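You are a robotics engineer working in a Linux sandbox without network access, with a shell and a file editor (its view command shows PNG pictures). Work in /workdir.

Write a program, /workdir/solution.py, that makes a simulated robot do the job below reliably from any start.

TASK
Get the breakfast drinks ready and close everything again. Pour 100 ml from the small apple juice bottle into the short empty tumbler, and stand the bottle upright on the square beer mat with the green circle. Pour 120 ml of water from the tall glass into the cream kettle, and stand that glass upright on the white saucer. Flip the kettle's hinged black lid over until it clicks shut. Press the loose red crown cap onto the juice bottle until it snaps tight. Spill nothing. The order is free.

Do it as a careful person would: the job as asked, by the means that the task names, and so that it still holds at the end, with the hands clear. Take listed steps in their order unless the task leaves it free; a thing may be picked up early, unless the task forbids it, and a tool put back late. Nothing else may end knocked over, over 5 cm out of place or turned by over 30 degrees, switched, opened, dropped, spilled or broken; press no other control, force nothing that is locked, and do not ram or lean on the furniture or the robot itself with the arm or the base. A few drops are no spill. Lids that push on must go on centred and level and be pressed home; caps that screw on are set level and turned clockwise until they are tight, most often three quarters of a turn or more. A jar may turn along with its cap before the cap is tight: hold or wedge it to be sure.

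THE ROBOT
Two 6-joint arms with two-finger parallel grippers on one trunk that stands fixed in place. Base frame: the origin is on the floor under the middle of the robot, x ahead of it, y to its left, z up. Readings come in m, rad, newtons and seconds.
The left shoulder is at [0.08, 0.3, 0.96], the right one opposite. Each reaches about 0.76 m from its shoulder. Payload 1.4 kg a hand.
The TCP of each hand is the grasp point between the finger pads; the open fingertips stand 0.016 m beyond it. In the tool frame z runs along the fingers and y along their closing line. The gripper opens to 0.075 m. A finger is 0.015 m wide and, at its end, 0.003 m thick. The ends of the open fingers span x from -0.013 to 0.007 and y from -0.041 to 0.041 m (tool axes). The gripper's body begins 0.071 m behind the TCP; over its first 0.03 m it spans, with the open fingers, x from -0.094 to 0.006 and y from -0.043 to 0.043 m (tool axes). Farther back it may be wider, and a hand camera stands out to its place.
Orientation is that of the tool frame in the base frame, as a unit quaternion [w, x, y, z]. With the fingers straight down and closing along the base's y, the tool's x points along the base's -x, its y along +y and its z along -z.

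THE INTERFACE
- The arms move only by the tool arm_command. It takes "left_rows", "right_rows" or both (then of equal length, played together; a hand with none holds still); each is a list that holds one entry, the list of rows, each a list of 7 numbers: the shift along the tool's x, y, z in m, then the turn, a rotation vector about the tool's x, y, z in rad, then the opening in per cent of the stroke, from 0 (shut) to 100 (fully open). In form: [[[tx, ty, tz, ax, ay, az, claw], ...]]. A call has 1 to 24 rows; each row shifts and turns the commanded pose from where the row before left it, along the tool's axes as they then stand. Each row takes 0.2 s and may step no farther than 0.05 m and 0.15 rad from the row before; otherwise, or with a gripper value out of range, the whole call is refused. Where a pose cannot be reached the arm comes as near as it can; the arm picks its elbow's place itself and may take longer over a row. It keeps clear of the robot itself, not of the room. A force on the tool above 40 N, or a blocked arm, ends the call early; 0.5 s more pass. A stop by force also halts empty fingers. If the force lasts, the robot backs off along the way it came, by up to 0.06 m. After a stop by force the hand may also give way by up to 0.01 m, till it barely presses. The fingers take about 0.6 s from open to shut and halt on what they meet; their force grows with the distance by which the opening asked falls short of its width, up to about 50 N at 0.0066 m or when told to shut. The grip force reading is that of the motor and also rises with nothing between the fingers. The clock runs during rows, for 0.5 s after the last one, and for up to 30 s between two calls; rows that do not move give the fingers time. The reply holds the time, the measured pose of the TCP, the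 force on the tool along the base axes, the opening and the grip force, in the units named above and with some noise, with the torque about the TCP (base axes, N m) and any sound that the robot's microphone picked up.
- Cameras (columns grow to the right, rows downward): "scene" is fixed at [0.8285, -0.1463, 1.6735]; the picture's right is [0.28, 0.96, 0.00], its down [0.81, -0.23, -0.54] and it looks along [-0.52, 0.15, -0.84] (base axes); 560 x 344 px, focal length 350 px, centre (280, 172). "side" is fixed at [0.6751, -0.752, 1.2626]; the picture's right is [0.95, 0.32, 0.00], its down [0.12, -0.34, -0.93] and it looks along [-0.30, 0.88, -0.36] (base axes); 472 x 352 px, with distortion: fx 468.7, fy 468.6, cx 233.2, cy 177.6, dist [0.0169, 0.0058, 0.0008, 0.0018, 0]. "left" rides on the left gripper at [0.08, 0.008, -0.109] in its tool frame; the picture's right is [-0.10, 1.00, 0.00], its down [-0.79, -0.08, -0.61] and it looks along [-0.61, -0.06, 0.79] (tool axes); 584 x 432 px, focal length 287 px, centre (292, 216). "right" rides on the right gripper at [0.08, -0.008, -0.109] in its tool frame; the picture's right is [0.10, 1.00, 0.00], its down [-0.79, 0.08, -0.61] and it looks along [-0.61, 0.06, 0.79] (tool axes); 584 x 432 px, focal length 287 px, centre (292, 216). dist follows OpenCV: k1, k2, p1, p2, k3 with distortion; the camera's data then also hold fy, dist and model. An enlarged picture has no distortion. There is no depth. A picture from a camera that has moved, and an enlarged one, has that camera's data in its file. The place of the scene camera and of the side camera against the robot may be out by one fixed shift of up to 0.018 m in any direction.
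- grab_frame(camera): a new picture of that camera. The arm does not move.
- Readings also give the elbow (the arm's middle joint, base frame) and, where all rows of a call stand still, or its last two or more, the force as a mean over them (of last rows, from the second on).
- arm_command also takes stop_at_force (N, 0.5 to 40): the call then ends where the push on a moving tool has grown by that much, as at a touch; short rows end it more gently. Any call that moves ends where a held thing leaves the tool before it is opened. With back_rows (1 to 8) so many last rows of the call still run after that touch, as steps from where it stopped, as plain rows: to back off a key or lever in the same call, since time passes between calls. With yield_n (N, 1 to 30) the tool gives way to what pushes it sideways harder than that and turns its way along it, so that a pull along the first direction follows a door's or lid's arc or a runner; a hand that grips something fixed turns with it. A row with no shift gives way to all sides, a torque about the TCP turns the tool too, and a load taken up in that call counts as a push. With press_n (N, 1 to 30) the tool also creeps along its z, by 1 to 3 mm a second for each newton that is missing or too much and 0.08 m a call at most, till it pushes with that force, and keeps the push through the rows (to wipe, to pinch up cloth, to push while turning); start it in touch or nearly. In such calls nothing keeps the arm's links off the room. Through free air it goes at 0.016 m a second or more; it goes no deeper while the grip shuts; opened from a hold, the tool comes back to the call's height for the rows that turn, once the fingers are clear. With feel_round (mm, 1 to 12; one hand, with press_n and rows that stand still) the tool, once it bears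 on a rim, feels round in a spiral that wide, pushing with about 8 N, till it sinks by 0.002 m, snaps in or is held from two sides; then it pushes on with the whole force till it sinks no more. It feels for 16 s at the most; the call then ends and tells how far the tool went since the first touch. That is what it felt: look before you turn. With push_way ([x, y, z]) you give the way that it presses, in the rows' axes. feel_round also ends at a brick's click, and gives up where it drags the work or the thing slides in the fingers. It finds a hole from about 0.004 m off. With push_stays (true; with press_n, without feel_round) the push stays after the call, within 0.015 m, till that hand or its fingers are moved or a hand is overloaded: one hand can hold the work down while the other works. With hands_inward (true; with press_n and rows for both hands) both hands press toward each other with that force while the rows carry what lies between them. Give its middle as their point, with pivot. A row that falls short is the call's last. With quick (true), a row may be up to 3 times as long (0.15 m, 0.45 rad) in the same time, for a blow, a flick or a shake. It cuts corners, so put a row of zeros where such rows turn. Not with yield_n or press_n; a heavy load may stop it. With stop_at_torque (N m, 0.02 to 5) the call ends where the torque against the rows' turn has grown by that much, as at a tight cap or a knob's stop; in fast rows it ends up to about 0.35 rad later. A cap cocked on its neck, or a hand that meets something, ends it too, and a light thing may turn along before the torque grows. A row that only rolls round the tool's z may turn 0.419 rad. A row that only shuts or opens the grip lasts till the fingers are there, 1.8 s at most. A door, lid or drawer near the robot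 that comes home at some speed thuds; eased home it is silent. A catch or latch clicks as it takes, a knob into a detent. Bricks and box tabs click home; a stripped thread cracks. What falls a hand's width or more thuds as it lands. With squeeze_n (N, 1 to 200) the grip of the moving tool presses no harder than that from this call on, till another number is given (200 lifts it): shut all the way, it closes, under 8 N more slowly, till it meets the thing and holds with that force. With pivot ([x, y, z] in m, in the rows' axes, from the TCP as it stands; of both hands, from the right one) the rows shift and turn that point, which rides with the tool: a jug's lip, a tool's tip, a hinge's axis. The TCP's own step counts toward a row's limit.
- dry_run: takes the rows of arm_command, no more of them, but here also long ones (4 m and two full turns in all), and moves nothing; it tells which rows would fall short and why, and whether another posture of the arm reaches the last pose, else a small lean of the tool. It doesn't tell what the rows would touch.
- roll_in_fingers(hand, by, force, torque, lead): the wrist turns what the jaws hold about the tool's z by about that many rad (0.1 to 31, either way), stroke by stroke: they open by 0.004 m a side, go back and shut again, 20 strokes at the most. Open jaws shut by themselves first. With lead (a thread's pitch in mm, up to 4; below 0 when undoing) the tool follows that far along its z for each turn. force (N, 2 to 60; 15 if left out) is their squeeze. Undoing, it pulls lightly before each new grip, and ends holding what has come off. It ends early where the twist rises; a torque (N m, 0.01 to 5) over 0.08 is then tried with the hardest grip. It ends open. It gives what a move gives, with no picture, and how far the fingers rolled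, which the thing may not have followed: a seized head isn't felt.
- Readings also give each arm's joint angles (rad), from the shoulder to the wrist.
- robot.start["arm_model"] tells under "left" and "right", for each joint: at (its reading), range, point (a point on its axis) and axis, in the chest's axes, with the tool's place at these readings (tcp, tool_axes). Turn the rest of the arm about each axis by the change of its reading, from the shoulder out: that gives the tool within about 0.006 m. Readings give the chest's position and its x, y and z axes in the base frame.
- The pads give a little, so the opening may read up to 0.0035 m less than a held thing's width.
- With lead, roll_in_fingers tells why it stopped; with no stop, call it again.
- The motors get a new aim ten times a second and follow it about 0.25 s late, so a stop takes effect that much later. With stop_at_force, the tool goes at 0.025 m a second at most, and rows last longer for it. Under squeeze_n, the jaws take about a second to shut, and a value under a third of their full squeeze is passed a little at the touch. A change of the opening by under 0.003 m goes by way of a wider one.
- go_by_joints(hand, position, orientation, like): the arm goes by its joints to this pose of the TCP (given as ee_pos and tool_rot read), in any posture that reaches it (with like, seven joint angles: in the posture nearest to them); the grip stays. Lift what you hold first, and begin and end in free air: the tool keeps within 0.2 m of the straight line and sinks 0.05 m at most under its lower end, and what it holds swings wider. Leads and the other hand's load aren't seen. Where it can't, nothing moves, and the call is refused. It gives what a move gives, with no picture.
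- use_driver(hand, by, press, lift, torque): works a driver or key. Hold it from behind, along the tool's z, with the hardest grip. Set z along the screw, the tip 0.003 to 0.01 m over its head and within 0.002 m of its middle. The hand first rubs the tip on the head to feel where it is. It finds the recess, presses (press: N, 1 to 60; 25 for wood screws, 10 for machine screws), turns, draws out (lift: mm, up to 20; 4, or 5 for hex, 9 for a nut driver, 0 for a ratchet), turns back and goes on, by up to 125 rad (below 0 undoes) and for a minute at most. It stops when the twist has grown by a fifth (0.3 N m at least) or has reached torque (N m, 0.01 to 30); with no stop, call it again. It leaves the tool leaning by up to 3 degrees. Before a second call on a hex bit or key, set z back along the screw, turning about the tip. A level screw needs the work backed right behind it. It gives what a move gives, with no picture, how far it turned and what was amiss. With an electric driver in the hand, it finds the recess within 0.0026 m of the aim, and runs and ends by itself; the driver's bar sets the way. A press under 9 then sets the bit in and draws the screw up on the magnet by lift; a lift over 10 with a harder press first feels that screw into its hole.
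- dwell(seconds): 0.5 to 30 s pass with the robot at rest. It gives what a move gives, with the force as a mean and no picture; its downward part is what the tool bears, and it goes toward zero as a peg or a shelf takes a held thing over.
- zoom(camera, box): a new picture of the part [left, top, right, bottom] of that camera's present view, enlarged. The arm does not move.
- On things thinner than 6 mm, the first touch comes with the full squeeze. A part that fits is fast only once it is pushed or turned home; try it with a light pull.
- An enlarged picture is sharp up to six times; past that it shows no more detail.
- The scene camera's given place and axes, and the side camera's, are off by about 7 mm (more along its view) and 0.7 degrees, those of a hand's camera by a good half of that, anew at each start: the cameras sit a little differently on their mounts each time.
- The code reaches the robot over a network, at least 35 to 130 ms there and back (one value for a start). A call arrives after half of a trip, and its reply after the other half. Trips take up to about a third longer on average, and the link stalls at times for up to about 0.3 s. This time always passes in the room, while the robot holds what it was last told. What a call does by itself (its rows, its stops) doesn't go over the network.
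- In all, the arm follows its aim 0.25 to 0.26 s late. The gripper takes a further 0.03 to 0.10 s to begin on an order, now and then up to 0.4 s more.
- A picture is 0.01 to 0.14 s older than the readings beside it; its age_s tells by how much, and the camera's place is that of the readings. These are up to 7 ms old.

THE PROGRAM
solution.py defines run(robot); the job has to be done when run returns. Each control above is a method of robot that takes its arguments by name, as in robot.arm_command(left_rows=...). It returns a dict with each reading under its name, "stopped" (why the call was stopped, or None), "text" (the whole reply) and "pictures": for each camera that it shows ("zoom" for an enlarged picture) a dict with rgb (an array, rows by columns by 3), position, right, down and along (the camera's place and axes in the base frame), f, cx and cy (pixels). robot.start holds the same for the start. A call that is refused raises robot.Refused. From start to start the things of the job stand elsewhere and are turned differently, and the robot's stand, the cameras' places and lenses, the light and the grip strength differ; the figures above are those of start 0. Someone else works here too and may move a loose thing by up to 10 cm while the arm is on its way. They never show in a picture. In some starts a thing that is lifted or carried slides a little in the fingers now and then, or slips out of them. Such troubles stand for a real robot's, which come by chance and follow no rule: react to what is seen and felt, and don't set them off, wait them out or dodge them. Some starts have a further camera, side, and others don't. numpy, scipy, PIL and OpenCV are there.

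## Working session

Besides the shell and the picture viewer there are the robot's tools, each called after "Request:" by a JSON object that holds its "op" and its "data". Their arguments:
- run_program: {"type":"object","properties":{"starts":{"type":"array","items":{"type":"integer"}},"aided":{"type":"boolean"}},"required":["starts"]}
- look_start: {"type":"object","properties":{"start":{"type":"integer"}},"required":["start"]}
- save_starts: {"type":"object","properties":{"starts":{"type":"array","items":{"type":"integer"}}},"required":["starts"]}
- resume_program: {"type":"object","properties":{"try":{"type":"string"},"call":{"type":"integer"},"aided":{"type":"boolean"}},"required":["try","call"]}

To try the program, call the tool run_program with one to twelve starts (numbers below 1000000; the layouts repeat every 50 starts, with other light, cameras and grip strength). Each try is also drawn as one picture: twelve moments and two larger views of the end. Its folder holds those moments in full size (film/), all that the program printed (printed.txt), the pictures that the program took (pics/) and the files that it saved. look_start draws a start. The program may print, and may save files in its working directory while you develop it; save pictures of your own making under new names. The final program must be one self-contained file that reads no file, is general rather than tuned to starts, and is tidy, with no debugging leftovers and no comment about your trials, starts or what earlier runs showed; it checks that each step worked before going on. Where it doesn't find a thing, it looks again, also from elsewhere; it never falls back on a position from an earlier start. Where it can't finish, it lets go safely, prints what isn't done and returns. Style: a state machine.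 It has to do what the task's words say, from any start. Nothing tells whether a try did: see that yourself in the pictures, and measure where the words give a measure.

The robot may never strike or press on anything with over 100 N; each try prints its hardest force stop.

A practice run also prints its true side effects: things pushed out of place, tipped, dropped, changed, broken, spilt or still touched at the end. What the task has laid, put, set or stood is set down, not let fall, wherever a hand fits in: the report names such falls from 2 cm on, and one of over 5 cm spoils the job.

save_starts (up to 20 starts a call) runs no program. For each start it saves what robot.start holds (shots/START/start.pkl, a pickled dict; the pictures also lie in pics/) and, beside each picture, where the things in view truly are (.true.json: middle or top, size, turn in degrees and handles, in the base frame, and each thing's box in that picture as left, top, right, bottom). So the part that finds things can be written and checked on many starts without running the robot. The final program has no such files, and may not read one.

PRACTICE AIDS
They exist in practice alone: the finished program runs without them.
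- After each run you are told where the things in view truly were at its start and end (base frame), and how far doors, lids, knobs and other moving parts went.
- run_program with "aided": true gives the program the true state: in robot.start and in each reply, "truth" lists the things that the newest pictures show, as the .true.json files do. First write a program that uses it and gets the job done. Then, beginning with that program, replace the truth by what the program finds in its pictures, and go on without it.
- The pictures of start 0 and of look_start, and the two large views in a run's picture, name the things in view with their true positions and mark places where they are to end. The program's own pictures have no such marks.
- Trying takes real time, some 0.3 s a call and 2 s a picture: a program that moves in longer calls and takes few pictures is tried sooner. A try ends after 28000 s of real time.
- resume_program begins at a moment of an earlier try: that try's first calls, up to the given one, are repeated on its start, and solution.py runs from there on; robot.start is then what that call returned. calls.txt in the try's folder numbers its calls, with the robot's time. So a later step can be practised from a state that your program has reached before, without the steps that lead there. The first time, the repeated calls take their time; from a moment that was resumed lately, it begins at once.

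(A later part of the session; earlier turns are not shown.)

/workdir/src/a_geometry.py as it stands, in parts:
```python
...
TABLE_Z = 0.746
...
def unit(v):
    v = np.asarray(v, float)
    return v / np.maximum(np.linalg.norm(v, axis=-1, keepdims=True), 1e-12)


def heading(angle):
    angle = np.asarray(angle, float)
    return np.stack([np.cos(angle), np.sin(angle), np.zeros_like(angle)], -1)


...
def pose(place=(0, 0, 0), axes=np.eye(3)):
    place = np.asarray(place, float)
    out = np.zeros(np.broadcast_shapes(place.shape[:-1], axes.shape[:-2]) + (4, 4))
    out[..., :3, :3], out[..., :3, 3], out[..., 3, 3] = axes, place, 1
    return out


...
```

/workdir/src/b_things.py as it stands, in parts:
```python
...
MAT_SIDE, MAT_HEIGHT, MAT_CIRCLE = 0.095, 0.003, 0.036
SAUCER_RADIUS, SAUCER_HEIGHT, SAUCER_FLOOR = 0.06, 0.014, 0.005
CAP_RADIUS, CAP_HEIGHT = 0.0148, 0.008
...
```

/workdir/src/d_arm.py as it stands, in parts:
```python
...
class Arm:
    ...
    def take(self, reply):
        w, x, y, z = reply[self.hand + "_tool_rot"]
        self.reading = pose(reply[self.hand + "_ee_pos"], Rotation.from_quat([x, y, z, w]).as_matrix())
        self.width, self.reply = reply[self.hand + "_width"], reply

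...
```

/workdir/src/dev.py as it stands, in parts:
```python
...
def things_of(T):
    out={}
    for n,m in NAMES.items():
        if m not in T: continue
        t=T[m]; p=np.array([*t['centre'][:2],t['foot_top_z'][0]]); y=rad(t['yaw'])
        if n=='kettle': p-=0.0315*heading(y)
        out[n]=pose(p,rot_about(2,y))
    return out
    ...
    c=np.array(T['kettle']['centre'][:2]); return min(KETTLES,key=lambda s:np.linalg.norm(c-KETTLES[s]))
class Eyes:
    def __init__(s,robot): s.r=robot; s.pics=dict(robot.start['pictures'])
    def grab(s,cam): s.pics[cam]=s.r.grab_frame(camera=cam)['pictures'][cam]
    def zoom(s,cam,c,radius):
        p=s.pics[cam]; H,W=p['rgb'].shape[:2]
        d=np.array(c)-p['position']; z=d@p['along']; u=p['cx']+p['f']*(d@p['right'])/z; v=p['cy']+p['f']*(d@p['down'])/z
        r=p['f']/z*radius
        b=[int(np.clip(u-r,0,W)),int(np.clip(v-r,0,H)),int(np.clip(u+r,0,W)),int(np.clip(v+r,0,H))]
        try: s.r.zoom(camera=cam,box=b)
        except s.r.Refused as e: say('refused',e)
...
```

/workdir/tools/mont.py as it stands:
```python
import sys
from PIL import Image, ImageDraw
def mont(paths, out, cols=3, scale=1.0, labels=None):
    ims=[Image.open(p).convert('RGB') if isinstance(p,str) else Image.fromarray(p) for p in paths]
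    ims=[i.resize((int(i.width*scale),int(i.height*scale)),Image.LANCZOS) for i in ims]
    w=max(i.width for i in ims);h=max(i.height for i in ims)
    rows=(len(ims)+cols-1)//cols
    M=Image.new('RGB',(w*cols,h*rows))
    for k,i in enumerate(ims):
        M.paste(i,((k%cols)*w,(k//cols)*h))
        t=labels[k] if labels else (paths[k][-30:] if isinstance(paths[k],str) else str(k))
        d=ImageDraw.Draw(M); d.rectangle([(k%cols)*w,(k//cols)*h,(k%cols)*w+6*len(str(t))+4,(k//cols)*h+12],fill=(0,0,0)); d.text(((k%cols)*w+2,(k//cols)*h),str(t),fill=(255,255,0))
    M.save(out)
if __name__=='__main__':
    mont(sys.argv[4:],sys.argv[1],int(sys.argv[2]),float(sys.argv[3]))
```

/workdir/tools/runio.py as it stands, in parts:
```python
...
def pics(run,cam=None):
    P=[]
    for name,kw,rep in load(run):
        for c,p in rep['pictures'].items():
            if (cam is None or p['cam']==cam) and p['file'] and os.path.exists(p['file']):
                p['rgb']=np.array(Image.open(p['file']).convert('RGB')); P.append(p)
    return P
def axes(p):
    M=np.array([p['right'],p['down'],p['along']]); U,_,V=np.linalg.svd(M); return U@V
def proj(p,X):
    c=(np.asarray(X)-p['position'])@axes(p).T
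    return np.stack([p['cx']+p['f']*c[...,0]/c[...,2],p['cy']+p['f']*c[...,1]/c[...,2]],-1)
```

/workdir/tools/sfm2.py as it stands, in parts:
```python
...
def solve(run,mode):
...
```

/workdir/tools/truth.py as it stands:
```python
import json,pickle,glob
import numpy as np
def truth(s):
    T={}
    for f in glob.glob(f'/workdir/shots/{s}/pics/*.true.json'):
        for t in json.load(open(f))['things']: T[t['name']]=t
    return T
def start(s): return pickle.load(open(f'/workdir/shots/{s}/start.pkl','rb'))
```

View /workdir/view/a.png

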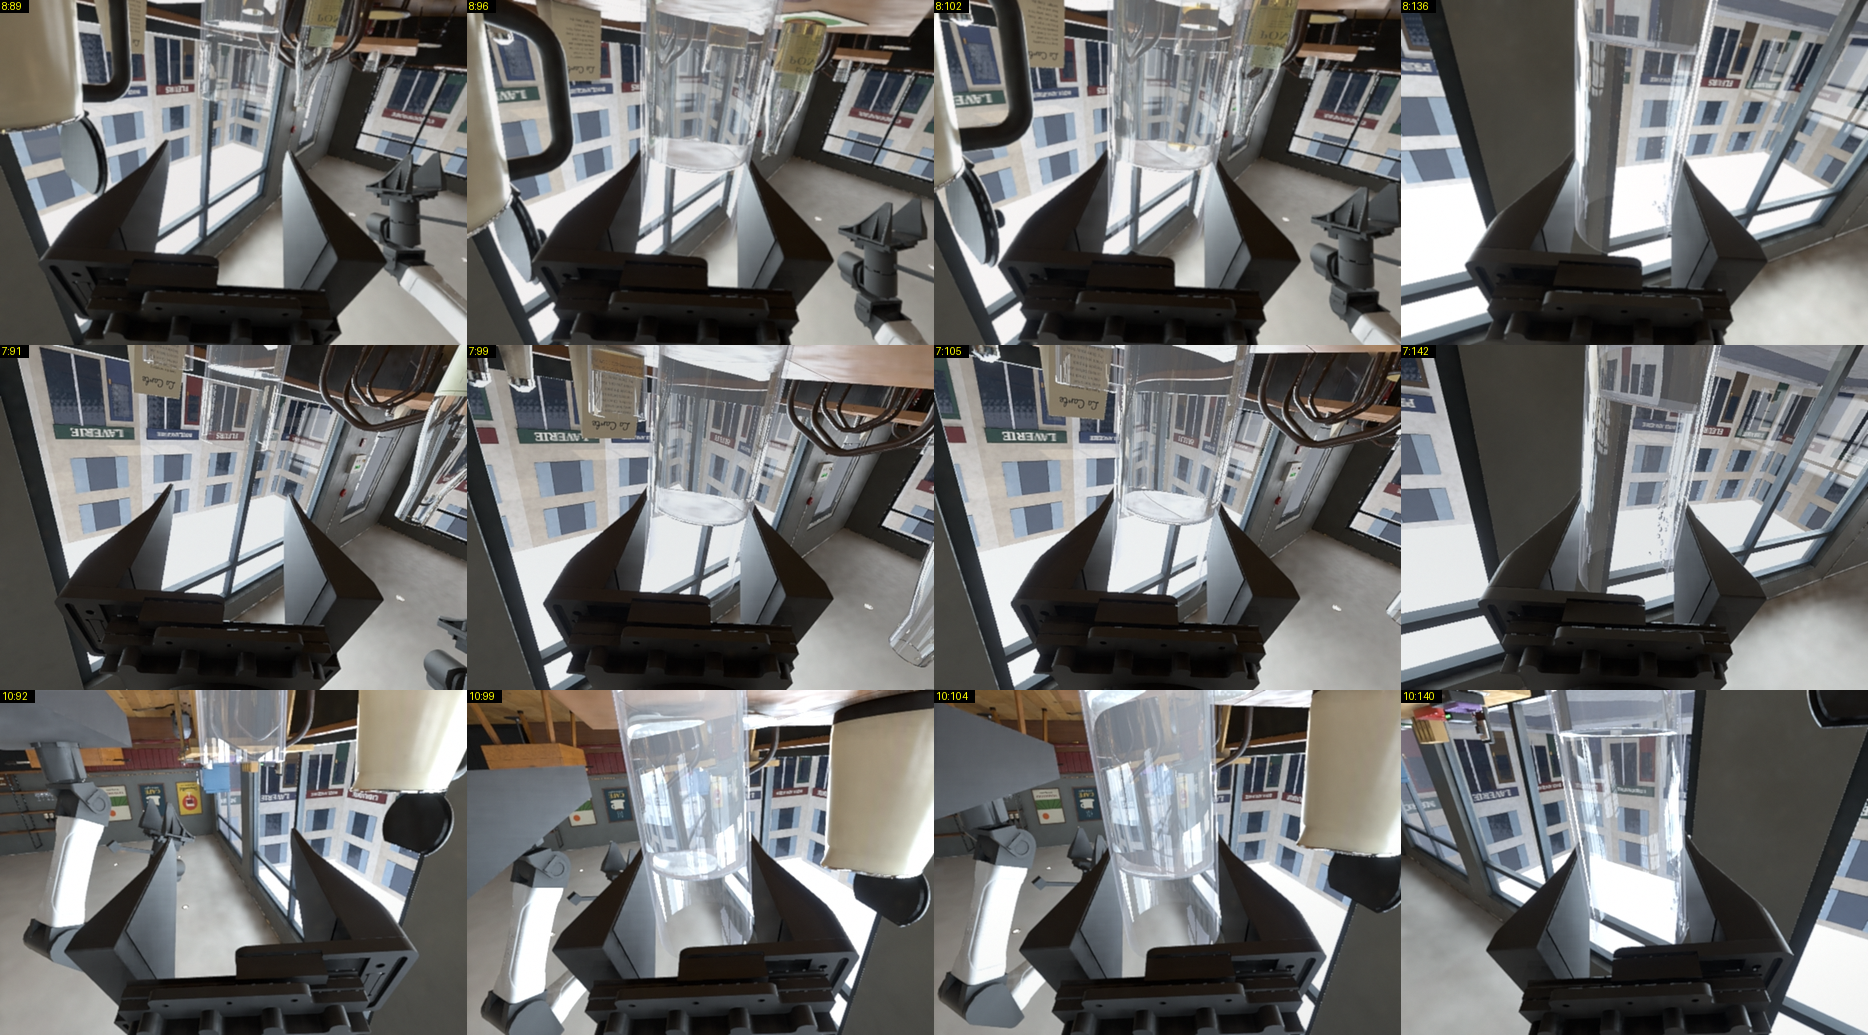

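```bash
cd /workdir; cat tools/sfm2.py; cat src/exp2.py; ls view | head -50
```

```text
from runio import *; from kin import *; from sfm import blob
from scipy.optimize import least_squares
np.set_printoptions(precision=2,suppress=True,linewidth=200)
def data(run):
    fn='/workdir/view/m_%s.pkl'%run
    if os.path.exists(fn): return pickle.load(open(fn,'rb'))
    P=[p for p in pics(run) if p['cam'] in('left','right') and not p['zoom']]
    T={t['name']:t for t in load(run)[0][2]['truth']}
    sift=cv2.SIFT_create(1500,contrastThreshold=0.02,enable_precise_upscale=True)
    mask=np.full((432,584),255,np.uint8)
    cv2.fillPoly(mask,[np.array([(60,432),(65,310),(200,160),(235,160),(235,300),(345,300),(345,160),(385,160),(530,310),(530,432)])],0)
    F=[sift.detectAndCompute(cv2.cvtColor(p['rgb'],cv2.COLOR_RGB2GRAY),mask) for p in P]
    K=[np.array([k.pt for k in f[0]])+0.5 for f in F]
    def rays(p,uv): 
        d=np.c_[(uv-[p['cx'],p['cy']])/p['f'],np.ones(len(uv))]; return d/np.linalg.norm(d,axis=1)[:,None]
    bf=cv2.BFMatcher(); M=[]
    for i in range(len(P)):
        for j in range(i):
            m=[a for a,b in bf.knnMatch(F[i][1],F[j][1],k=2) if a.distance<0.7*b.distance]
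            if len(m)<20: continue
            a=rays(P[i],K[i][[x.queryIdx for x in m]]); b=rays(P[j],K[j][[x.trainIdx for x in m]])
            E,inl=cv2.findEssentialMat(a[:,:2]/a[:,2:],b[:,:2]/b[:,2:],np.eye(3),cv2.RANSAC,0.999,1.0/287)
            if inl is None or inl.sum()<20: continue
            inl=inl.ravel()>0; M+=[(i,j,*x,*y) for x,y in zip(a[inl],b[inl])]
    obs=[]
    for i,p in enumerate(P):
        im=p['rgb'].astype(float); r,g,b=im[...,0],im[...,1],im[...,2]
        for n,rad,mk,z in (('crown cap',0.015,(r>1.9*g)&(r>1.9*b)&(r>60),0.750),('beer mat',0.036,(g>r+12)&(g>b+25),0.749)):
            X=np.array([*T[n]['centre'][:2],z]); dist=(X-p['position'])@p['along']
            if dist<0.05: continue
            uv=blob(mk,proj(p,X),rad*p['f']/dist)
            if uv is not None: obs.append((i,*X,*uv,rad if n=='beer mat' else 0.012))
        del p['rgb']
    pickle.dump((P,np.array(M),np.array(obs)),open(fn,'wb')); return data(run)
def gravity(h,q):
    pts,ax,p,R=chain(h,q)
    coms=[(pts[1]+pts[2])/2,(pts[2]+pts[3])/2,pts[4],pts[4]+R[:,2]*0.03,pts[4]+R@[0.005,0,0.09]]; m=[1.2,1.0,0.4,0.35,0.7]
    return np.array([0]+[sum(ax[j]@np.cross(coms[k]-pts[j],[0,0,-9.8*m[k]]) for k in range(j-1,5)) for j in range(1,6)])
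def solve(run,mode):
    P,M,obs=data(run); I=M[:,0].astype(int);Jx=M[:,1].astype(int); oi=obs[:,0].astype(int)
    R0=np.array([axes(p) for p in P]); C0=np.array([p['position'] for p in P])
    G=[];names=[]
    for p in P:
        h=p['cam'];q=np.array(p['state'][h+'_joint angles']); pts,ax,tp,R=chain(h,q)
        Jc=np.r_[np.cross(ax,p['position']-pts).T,ax.T]
        Mt=np.zeros((6,6));Mt[:3,:3]=R;Mt[3:,3:]=R
        g=gravity(h,q)
        B=[Jc*0.05,Mt*[.004,.004,.004,.007,.007,.007]]
        if 'c' in mode: B.append((Jc*g*[.005,.005,.005,.03,.03,.03])[:,1:])
        if 'b' in mode: B.append((Jc*np.tanh(g/0.05)*0.01)[:,1:])
        B=np.hstack(B); G.append(np.hstack([B,0*B] if h=='left' else [0*B,B]))
    G=np.array(G); n0=G.shape[2]
    if 'f' in mode:
        E=np.zeros((len(P),6,6*len(P)))
        for i in range(len(P)): E[i,:,6*i:6*i+6]=np.diag([.002]*3+[.007]*3)
        G=np.concatenate([G,E],2)
    th=np.linspace(0,2*np.pi,24,endpoint=False); ring=np.c_[np.cos(th),np.sin(th),0*th]
    def res(x):
        R=R0@Rot.from_rotvec(-x[:,3:]).as_matrix(); C=C0+x[:,:3]
        A=np.einsum('ni,nij->nj',M[:,2:5],R[I]);B=np.einsum('ni,nij->nj',M[:,5:8],R[Jx]);t=C[I]-C[Jx]
        n1=np.cross(t,B); n2=np.cross(t,A)
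        e=(A*n1).sum(1)/np.sqrt((n1**2).sum(1)+(n2**2).sum(1)+1e-12)*287/0.5
        c=np.einsum('nkj,nij->nki',obs[:,None,1:4]+obs[:,6,None,None]*ring-C[oi][:,None],R[oi]); u=[292,216]+286.9*c[...,:2]/c[...,2:]
        return np.r_[e,(((u.max(1)+u.min(1))/2-obs[:,4:6])/0.3).ravel()]
    z=np.zeros(G.shape[2])
    for fs in (100,50,30,20,10,10,5,5,3,3,2,2,1.5,1.5,1.5,1.5,1.5,1.5,1.5):
        x=G@z; r=res(x); Jp=np.zeros((len(r),len(P),6))
        for i in range(len(P)):
            pass
        # each residual depends on at most two pictures: differentiate per picture in two colourings
        J=np.zeros((len(r),len(z)))
        for k in range(6):
            for i in range(len(P)):
                y=x.copy(); y[i,k]+=1e-6; Jp[:,i,k]=(res(y)-r)/1e-6
        J=Jp.reshape(len(r),-1)@G.reshape(-1,len(z))
        w=1/(1+(r/fs)**2); w[len(M):]=1/(1+(r[len(M):]/fs/3)**2); H=J.T@(J*w[:,None])+np.eye(len(z)); z=z-np.linalg.solve(H,J.T@(w*r)+z)
    r=res(G@z); print(run,mode,len(M),'epi med px',np.median(abs(r[:len(M)]))*.5,'obs med px',np.median(abs(r[len(M):]))*.3)
    for k,h in enumerate(('left','right')):
        y=z[k*n0//2:(k+1)*n0//2]; print(' ',h,'off deg',np.degrees(y[:6]*.05),'mount mm',y[6:9]*4,np.degrees(y[9:12]*.007),'rest',y[12:])
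    if 'f' in mode: print('  free rms',(z[n0:].reshape(-1,6)*([2]*3+[.4]*3)).std(0))
    return P,G@z
if __name__=='__main__':
    for run in sys.argv[2:]:
        for mode in sys.argv[1].split(','): solve(run,mode)
def run(robot):
    D=Dev(robot); rng=np.random.default_rng(1)
    tgt=np.array([0.45,0.08,0.76])
    D.go('left',[0.30,0.36,1.08],tool_axes(0,1.1))
    D.go('right',[0.28,-0.36,1.08],tool_axes(0,1.1))
    park={h:D.cmd[h] for h in SIDE}
    D.grab('scene'); D.grab('side')
    for h in SIDE:
        D.zoom('side',D.cmd[h][0]+[0,0,0.08],0.15); D.zoom('scene',D.cmd[h][0]+[0,0,0.08],0.15)
    for h in SIDE:
        s=SIDE[h]; n=0
        while n<14:
            p=np.array([rng.uniform(0.18,0.42),s*rng.uniform(0.05,0.45),rng.uniform(1.08,1.2)])
            d=unit(tgt+rng.normal(0,0.04,3)-p)
            yaw=np.arctan2(d[1],d[0]); pitch=-np.arcsin(d[2])+rng.uniform(0.1,0.6)
            R=tool_axes(yaw,pitch,rng.uniform(-0.9,0.9))
            ok=True
            p0,R0=D.cmd[h]
            for t in np.linspace(0.1,1,10):
                q=ik(h,p0+(p-p0)*t,R0@rot(t*rotvec(R0.T@R)))
                if q is None or (q<QLO+0.1*(QHI>0)).any() or (q>QHI-0.1*(QHI>0)).any(): ok=False;break
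            if not ok: continue
            D.go(h,p,R,hold=1); D.grab(h); n+=1
        D.go(h,*park[h])
a.png
m_005_start0.pkl
m_005_start2.pkl
m_005_start7.pkl
sfm_005_start0.pkl
sfm_005_start2.pkl
sfm_005_start7.pkl
```

```bash
cd /workdir; python3 - <<'E'
import sys; sys.path.insert(0,'tools')
from runio import *; from mont import mont
ims=[];lab=[]
for p in pics('005_start2'):
    if p['cam'] in('left','right') and p['i']>0: ims.append(p['rgb']); lab.append('%s:%d'%(p['cam'],p['i']))
mont(ims[:28:2]+ims[1:3],'view/a.png',4,0.75,lab[:28:2]+lab[1:3])
E
```

```text
(no output)
```

View /workdir/view/a.png

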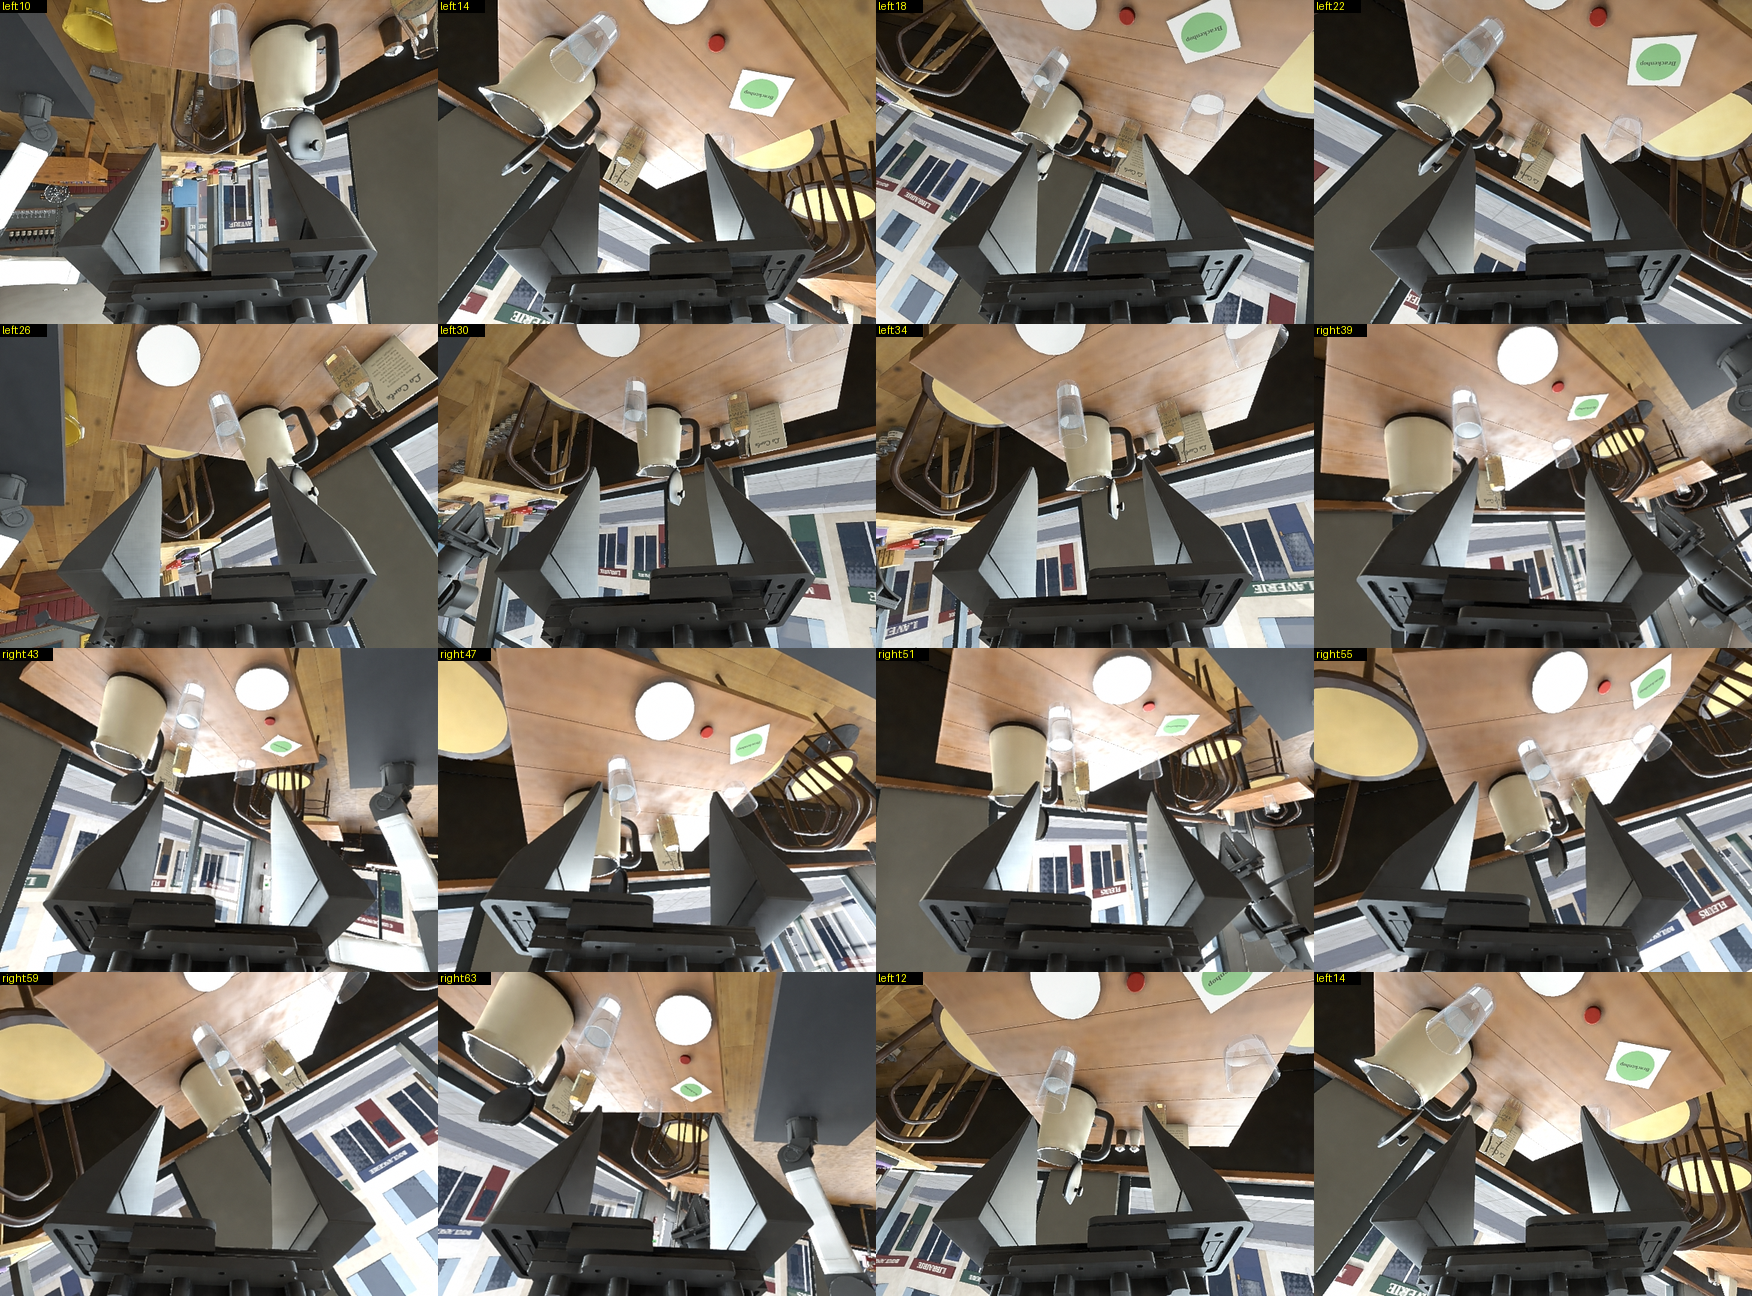

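```bash
cd /workdir/tools; time OMP_NUM_THREADS=1 python3 sfm2.py o,c,cf 005_start0 005_start2 005_start7 2>&1 | cut -c1-250
```

```text
005_start0 o 2302 epi med px 0.5192342054737957 obs med px 0.4133120995365118
  left off deg [-3.17  1.19 -2.94  5.25  0.55  1.45] mount mm [  4.81 -14.08   1.03] [-1.75 -0.36  0.29] rest []
  right off deg [ 0.26  1.28 -0.84 -0.04  1.26 -2.24] mount mm [  3.12   1.59 -12.99] [ 0.17  0.1  -0.07] rest []
005_start0 c 2302 epi med px 0.4903566313878598 obs med px 0.38108771748659365
  left off deg [-3.15  1.42 -5.52  5.65  0.71  1.14] mount mm [  6.23 -14.3   -3.56] [-1.67 -0.37  0.31] rest [-0.07  1.43 -0.09 -0.05  1.9 ]
  right off deg [ 0.23  1.86 -6.03  2.32  1.31 -2.38] mount mm [ 2.66  1.33 -5.51] [ 0.12  0.19 -0.08] rest [0.07 1.58 0.1  0.64 0.75]
005_start0 cf 2302 epi med px 0.3773784990510562 obs med px 0.29776050903207363
  left off deg [-0.71 -0.32 -0.07  2.89  0.52 -0.37] mount mm [ 0.04 -2.17  6.71] [-1.35  0.09  0.05] rest [-0.3  -0.61  0.69  0.4   0.06]
  right off deg [ -0.55  10.92 -12.38   9.31  -0.03  -2.36] mount mm [-10.16   4.29  -0.42] [ 1.04  1.43 -0.12] rest [-1.33 -1.52 -0.49  3.82  0.06]
  free rms [ 3.74  5.16 11.    0.55  0.78  0.48]
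005_start2 o 2718 epi med px 0.7084671427869428 obs med px 0.5723530498384761
  left off deg [-1.62  0.11  0.8  -1.56 -2.69  1.03] mount mm [ 5.64  4.66 -2.9 ] [-0.16 -0.61 -0.15] rest []
  right off deg [-1.61  3.88 -3.26  1.21 -2.35  1.3 ] mount mm [ 5.49 12.82 -7.91] [ 1.01 -0.16 -0.33] rest []
005_start2 c 2718 epi med px 0.6316121360171799 obs med px 0.5091854645307095
  left off deg [-1.57  0.06 -1.18 -0.85 -2.52  1.25] mount mm [2.04 3.45 0.4 ] [-0.11 -0.22 -0.1 ] rest [0.37 0.82 0.14 0.51 2.46]
  right off deg [ -1.62   5.09 -12.12   5.22  -2.26   1.06] mount mm [ 3.2  11.99  6.71] [ 0.83  0.14 -0.24] rest [ 0.06  2.62  0.13  1.06 -0.93]
005_start2 cf 2718 epi med px 0.36553664766383653 obs med px 0.21566024439187717
  left off deg [-1.3  -0.75 -0.66 -1.24 -1.81  1.64] mount mm [ 7.72  0.34 -1.95] [ 0.09 -0.66 -0.03] rest [0.27 0.88 0.52 0.71 0.33]
  right off deg [ 0.    1.21 -1.27 -0.19 -1.26  1.73] mount mm [8.84 5.2  5.46] [ 0.26  0.57 -0.09] rest [ 1.45 -2.13  1.37  1.07 -0.25]
  free rms [2.67 3.56 8.41 0.51 0.6  0.29]
005_start7 o 4652 epi med px 0.5523989866574098 obs med px 0.4082105079326493
  left off deg [ 0.49  0.79  0.04 -2.39 -0.   -3.38] mount mm [  7.33  -1.15 -14.32] [-0.1  -0.8   0.13] rest []
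  right off deg [-0.43  1.26 -0.61 -0.52 -0.64 -2.54] mount mm [  5.71   3.27 -13.13] [ 0.14 -0.32 -0.1 ] rest []
005_start7 c 4652 epi med px 0.4871621389593439 obs med px 0.297354968006462
  left off deg [ 0.62  0.09  1.16 -2.63  0.13 -3.01] mount mm [  4.54  -0.43 -16.51] [ 0.06 -0.64  0.07] rest [ 0.47 -0.3  -0.06 -0.17  2.84]
  right off deg [-0.48  1.84 -6.23  2.49 -0.62 -2.69] mount mm [ 4.26  2.04 -4.85] [-0.   -0.19 -0.07] rest [0.14 1.49 0.08 0.84 2.02]
005_start7 cf 4652 epi med px 0.35512383721806795 obs med px 0.3248069019690405
  left off deg [-0.02  3.29 -4.59  4.57 -0.81 -2.79] mount mm [-1.18  2.11 -3.15] [-0.17 -0.08  0.01] rest [-0.73 -1.38 -1.16  0.52  0.39]
  right off deg [-0.6  -1.36  4.01 -3.7  -1.74 -3.32] mount mm [-0.61  4.97 10.17] [ 0.76 -0.02 -0.17] rest [ 0.78 -1.5   1.16  0.01 -0.02]
  free rms [2.29 4.5  8.52 0.69 0.72 0.34]
real	0m38.225s
user	0m32.451s
sys	0m4.146s
```

```bash
cd /workdir; python3 - <<'E'
import sys; sys.path.insert(0,'tools')
from runio import *; from mont import mont; from truth import *
np.set_printoptions(precision=2,suppress=True,linewidth=200)
ims=[]
for s in range(0,35):
    p=start(s)['pictures']['scene']; T=truth(s); im=p['rgb']
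    def col(X):
        u=proj(p,X).reshape(-1,2).astype(int); u=u[(u[:,0]>0)&(u[:,0]<im.shape[1])&(u[:,1]>0)&(u[:,1]<im.shape[0])]
        return np.median(im[u[:,1],u[:,0]],0).astype(int)
    g=np.stack(np.meshgrid(np.arange(0.3,0.75,0.01),np.arange(-0.2,0.3,0.01),[0.746]),-1)
    if s%3==0: print(s,p['position'],p['f'],im.shape,'table',col(g))
    if s<12: ims.append(im)
mont(ims,'view/a.png',3,1.0,list(range(12)))
E
cat runs/013_start1/pics/000_left.json
```

```text
0 [ 0.83 -0.15  1.67] 350.2 (344, 560, 3) table [167 121  83]
3 [ 0.3  -0.93  2.25] 472.6 (344, 560, 3) table [160 130 103]
6 [ 0.85 -0.46  1.54] 388.4 (344, 560, 3) table [148 112  81]
9 [-0.06 -0.59  1.91] 472.6 (344, 560, 3) table [177 142 119]
12 [ 0.91 -0.47  1.53] 346.7 (344, 560, 3) table [176 129  89]
15 [ 0.87 -0.32  1.69] 304.2 (344, 560, 3) table [187 142 101]
18 [0.99 0.55 1.4 ] 374.9 (344, 560, 3) table [138 101  67]
21 [ 0.07 -0.51  1.59] 472.6 (344, 560, 3) table [162 126 101]
24 [ 0.88 -0.32  1.53] 369.8 (344, 560, 3) table [156 116  82]
27 [ 0.9  -0.37  1.51] 366.7 (344, 560, 3) table [168 120  86]
30 [ 0.87 -0.41  1.53] 357.1 (344, 560, 3) table [161 126  87]
33 [ 1.14 -0.19  1.53] 373.6 (344, 560, 3) table [149 108  78]
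{"position": [0.3173, 0.3075, 0.9938], "right": [0.1053, 0.9944, -0.0068], "down": [0.7808, -0.0785, 0.6199], "along": [0.6159, -0.0706, -0.7847], "f": 286.9, "cx": 292.0, "cy": 216.0, "age_s": 0.016}
```

View /workdir/view/a.png

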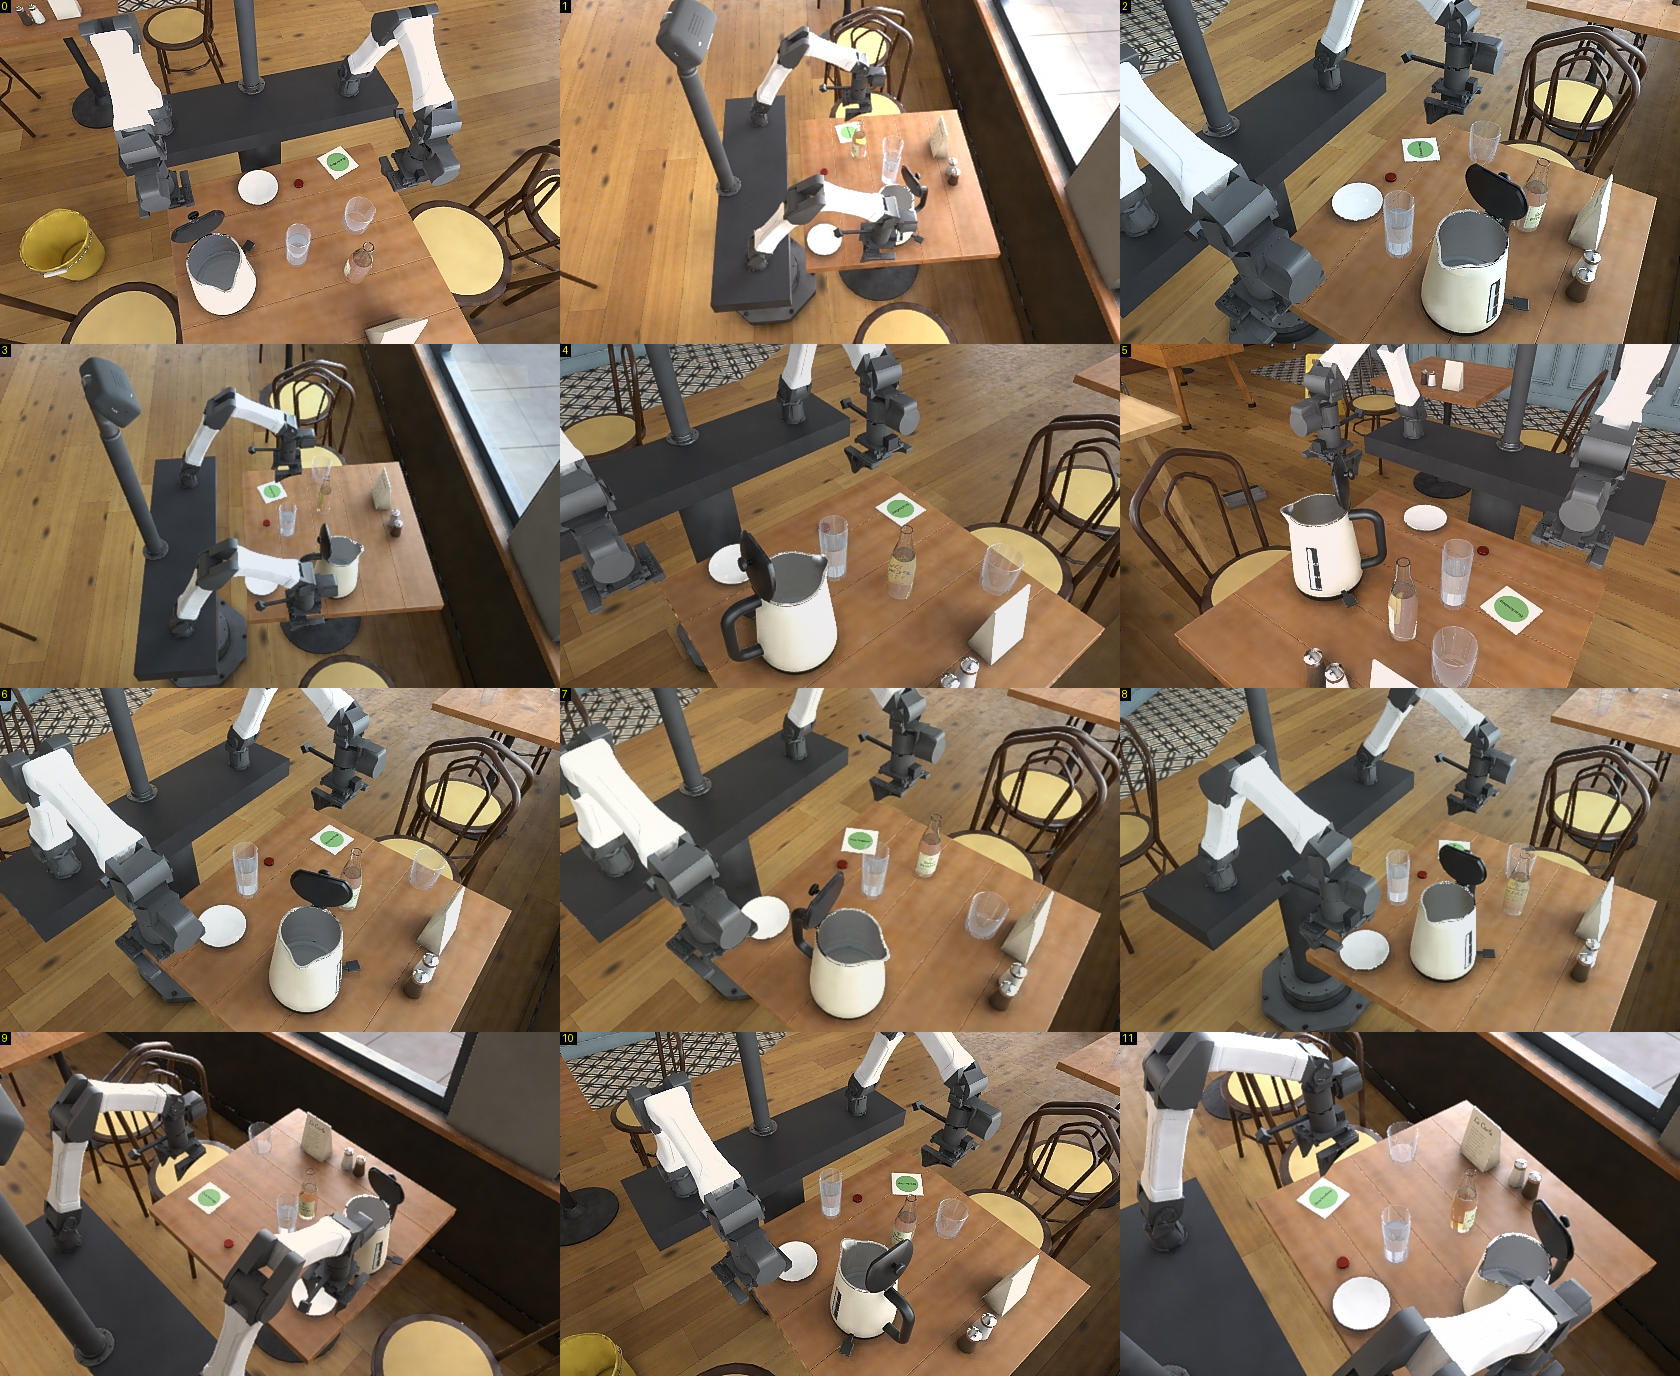

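```bash
cd /workdir; cat > src/e_views.py <<'E'


# ---------------------------------------------------------------------------------------------------------------
# Pictures, and the three flat round things in them that serve as landmarks.
# ---------------------------------------------------------------------------------------------------------------

class View:
    """A picture with its camera. Pixel coordinates count from the middle of the first pixel."""

    def __init__(self, picture):
        self.rgb = np.asarray(picture["rgb"], np.float32)
        left, _, right = np.linalg.svd(np.column_stack([picture["right"], picture["down"], picture["along"]]))
        self.given = self.camera = pose(picture["position"], left @ right)
        self.focal, self.centre = picture["f"], np.array([picture["cx"], picture["cy"]]) - 0.5
        self.size = np.array(self.rgb.shape[1::-1])

    def local(self, points):
        return (points - self.camera[:3, 3]) @ self.camera[:3, :3]

    def project(self, points):
        local = self.local(points)
        return self.centre + self.focal * local[..., :2] / np.maximum(local[..., 2:], 1e-3)

    def scale(self, points):
        """Pixels to a metre at these points."""
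        return self.focal / np.maximum(self.local(points)[..., 2], 1e-3)

    def rays(self, pixels):
        """Directions in the camera's own axes."""
        flat = (pixels - self.centre) / self.focal
        return np.concatenate([flat, np.ones_like(flat[..., :1])], -1)

    def on_plane(self, pixels, height):
        return hit_plane(self.camera, self.rays(pixels), height)

    def inside(self, pixels, margin=2):
        return ((pixels >= margin) & (pixels <= self.size - 1 - margin)).all(-1)


def hit_plane(camera, rays, height):
    rays = (camera[..., :3, :3] @ rays[..., None])[..., 0]
    return camera[..., :3, 3] + rays * ((height - camera[..., 2, 3]) / np.minimum(rays[..., 2], -1e-3))[..., None]


def sample(image, pixels):
    flat = pixels.reshape(-1, 2).astype(np.float32)
    padded = np.resize(flat, (len(flat) // 4096 + 1, min(len(flat), 4096), 2))
    values = cv2.remap(image, padded, None, cv2.INTER_LINEAR, borderMode=cv2.BORDER_REPLICATE)
    return values.reshape((-1,) + image.shape[2:])[:len(flat)].reshape(pixels.shape[:-1] + image.shape[2:])


def peak(scores):
    """The fractional index and the height of the highest score along the last axis."""
    index = scores[..., 1:-1].argmax(-1) + 1
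    before, top, after = (np.take_along_axis(scores, index[..., None] + k, -1)[..., 0] for k in (-1, 0, 1))
    return index + np.clip((after - before) / np.maximum(2 * (2 * top - before - after), 1e-9), -1, 1), top


DISCS = {"cap": (CAP_RADIUS, CAP_HEIGHT / 2), "mat": (MAT_CIRCLE, MAT_HEIGHT), "saucer": (SAUCER_RADIUS, SAUCER_HEIGHT)}


def tint(name, rgb):
    """Above zero where a pixel has the colour of the cap, of the mat's circle or of the saucer."""
    red, green, blue = np.moveaxis(rgb, -1, 0)
    if name == "cap":
        return (red - 1.6 * green - np.abs(green - blue) * 1.5 - 12) / (red + 30)
    if name == "mat":
        return (green - np.maximum(red, blue)) / (green + 30) - 0.07
    return np.minimum(blue / (red + 1) - 0.82, (np.minimum(green, blue) - 150) / 200)


def disc_outline(view, name, middle, radius):
    """Pixels on the edge of a disc that lies about there, and the share of the edge that was seen."""
    angles = np.arange(48) * np.pi / 24
    basis = np.column_stack([np.cos(k * angles - phase) for k, phase in ((0, 0), (1, 0), (1, np.pi / 2), (2, 0), (2, np.pi / 2))])
    shape = np.array([radius, 0, 0, 0, 0])
    for reach in (0.3, 0.1):
        pixel = 1 / view.scale(middle)
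        steps = np.linspace(-1, 1, 41) * max(reach * radius, 3 * pixel)
        radii = (basis @ shape)[:, None] + steps
        pixels = view.project(middle + radii[..., None] * heading(angles)[:, None])
        colours = sample(view.rgb, pixels)
        tints = tint(name, colours)
        contrast = unit(colours[:, :6].mean(1) - colours[:, -6:].mean(1))
        falls = ndimage.gaussian_filter1d(-(colours * contrast[:, None]).sum(-1), max(1, 0.7 * pixel / (steps[1] - steps[0])), order=1)
        within = np.cumsum(tints > 0, 1) - 0.5 * np.arange(1, 42)
        index, _ = peak(falls * np.exp(-0.5 * ((np.arange(41) - within.argmax(1)[:, None]) / 8.0) ** 2))
        found = basis @ shape + np.interp(index, np.arange(41), steps)
        edge = view.project(middle + found[:, None] * heading(angles))
        seen = (tints[:, :8].max(1) > 0) & (tints[:, -4:].max(1) < 0) & view.inside(edge, 3)
        if seen.sum() < 16:
            return edge[:0], 0.0
        weights = seen * 1.0
        for tolerance in (4, 2, 1, 0.5, 0.5):
            firm = np.diag([0.0, 0, 0, 0.1, 0.1])
            shape = np.linalg.solve(basis.T @ (basis * weights[:, None]) + firm + 1e-9 * np.eye(5), basis.T @ (weights * found))
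            miss = (found - basis @ shape) / max(pixel, 0.012 * radius)
            weights = seen / (1 + (miss / tolerance) ** 2) ** 2
        middle, shape[1:3] = middle + [*shape[1:3], 0], 0
    good = seen & (np.abs(miss) < 0.9)
    fair = abs(shape[0] / DISCS[name][0] - 1) < 0.22 and np.hypot(*shape[3:]) < (0.2 if name == "cap" else 0.1) * shape[0]
    return edge[good], good.mean() * fair


def find_disc(view, name):
    """The edge pixels of the best match for a landmark on the table, or None."""
    radius, height = DISCS[name]
    mask = (tint(name, cv2.GaussianBlur(view.rgb, (0, 0), 0.8)) > 0).astype(np.uint8)
    best, best_share = None, 0.55
    for contour in cv2.findContours(mask, cv2.RETR_EXTERNAL, cv2.CHAIN_APPROX_NONE)[0]:
        if len(contour) < 10:
            continue
        points = view.on_plane(contour[:, 0], TABLE_Z + height)
        middle, extent = cv2.minEnclosingCircle(points[:, :2].astype(np.float32))
        if 0.6 < extent / radius < 1.6 and 0.1 < middle[0] < 0.9 and abs(middle[1]) < 0.6:
            edge, share = disc_outline(view, name, np.array([*middle, TABLE_Z + height]), min(extent, 1.1 * radius))
            if share > best_share:
                best, best_share = edge, share
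    return best
E
cat > tools/lib.py <<'E'
import sys,os; sys.path.insert(0,'/workdir/tools')
from runio import load,pics
from mont import mont
from truth import truth,start
import pickle,glob,time
for _f in os.environ.get('MODS','a_geometry b_things c_planning d_arm e_views').split():
    exec(compile(open('/workdir/src/%s.py'%_f).read(),_f,'exec'))
np.set_printoptions(precision=2,suppress=True,linewidth=220)
_d=open('/workdir/src/dev.py').read()
exec(_d[_d.index('NAMES='):_d.index('class Eyes')])
def say(*a): pass
def rd(r,h):
    w,x,y,z=r[h+'_tool_rot']; return pose(r[h+'_ee_pos'],Rotation.from_quat([x,y,z,w]).as_matrix())
def dots(im,px,col=(0,255,255),k=1,r=1):
    for u in np.reshape(px,(-1,2)):
        if np.all(np.abs(u)<5000): cv2.circle(im,tuple(int(v) for v in ((u+0.5)*k-0.5)*16),int(r*16),col,-1,cv2.LINE_AA,4)
    return im
E
cat > /tmp/t.py <<'E'
exec(open('/workdir/tools/lib.py').read())
ims=[]
for run in ['005_start0','005_start2','005_start7']:
    W=things_of(truth(int(run.split('start')[1]))); out=''
    for p in pics(run):
        if p['cam']=='side' or p['zoom']: continue
        v=View(p); im=p['rgb'].copy(); s=''
        for n in DISCS:
            e=find_disc(v,n); vis=v.inside(v.project(W[n][:3,3]),10)
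            if e is None: s+='?' if vis else '-'; continue
            c=v.on_plane(e,TABLE_Z+DISCS[n][1]).mean(0); s+=n[0] if np.linalg.norm(c-W[n][:3,3])<0.07 else 'X'; dots(im,e,(0,0,255))
        out+=' '+s
        if '?' in s or 'X' in s: ims.append(im)
    print(run,out)
mont(ims[:12],'/workdir/view/a.png',4,0.75)
E
time python3 /tmp/t.py
```

```text
005_start0  cms --? --- cms --s --X --- c-s c-- c-s --- --X c-s c-s c-s c-s --X --- cm- cm- cms cm- cms cms cm- cms c-- cm- --- --- cm- cm-
005_start2  cms --- cm- cms --- c-s cm- ?-s cm- --s cm- --- --s --s --s c-s --- cm- cms cms cms cms cms cms cm? cms cms cm? --- --- cms cms
005_start7  cms --s cm- cms --s c?s cm- c?s cms c-s cm- ?-s c-s c-s c-s c-s --s cm- cm- cm- cm- cm- cms cms ?m- cm- cms cm- --s cm- cm- cm-
real	0m10.504s
user	0m5.123s
sys	0m4.950s
```

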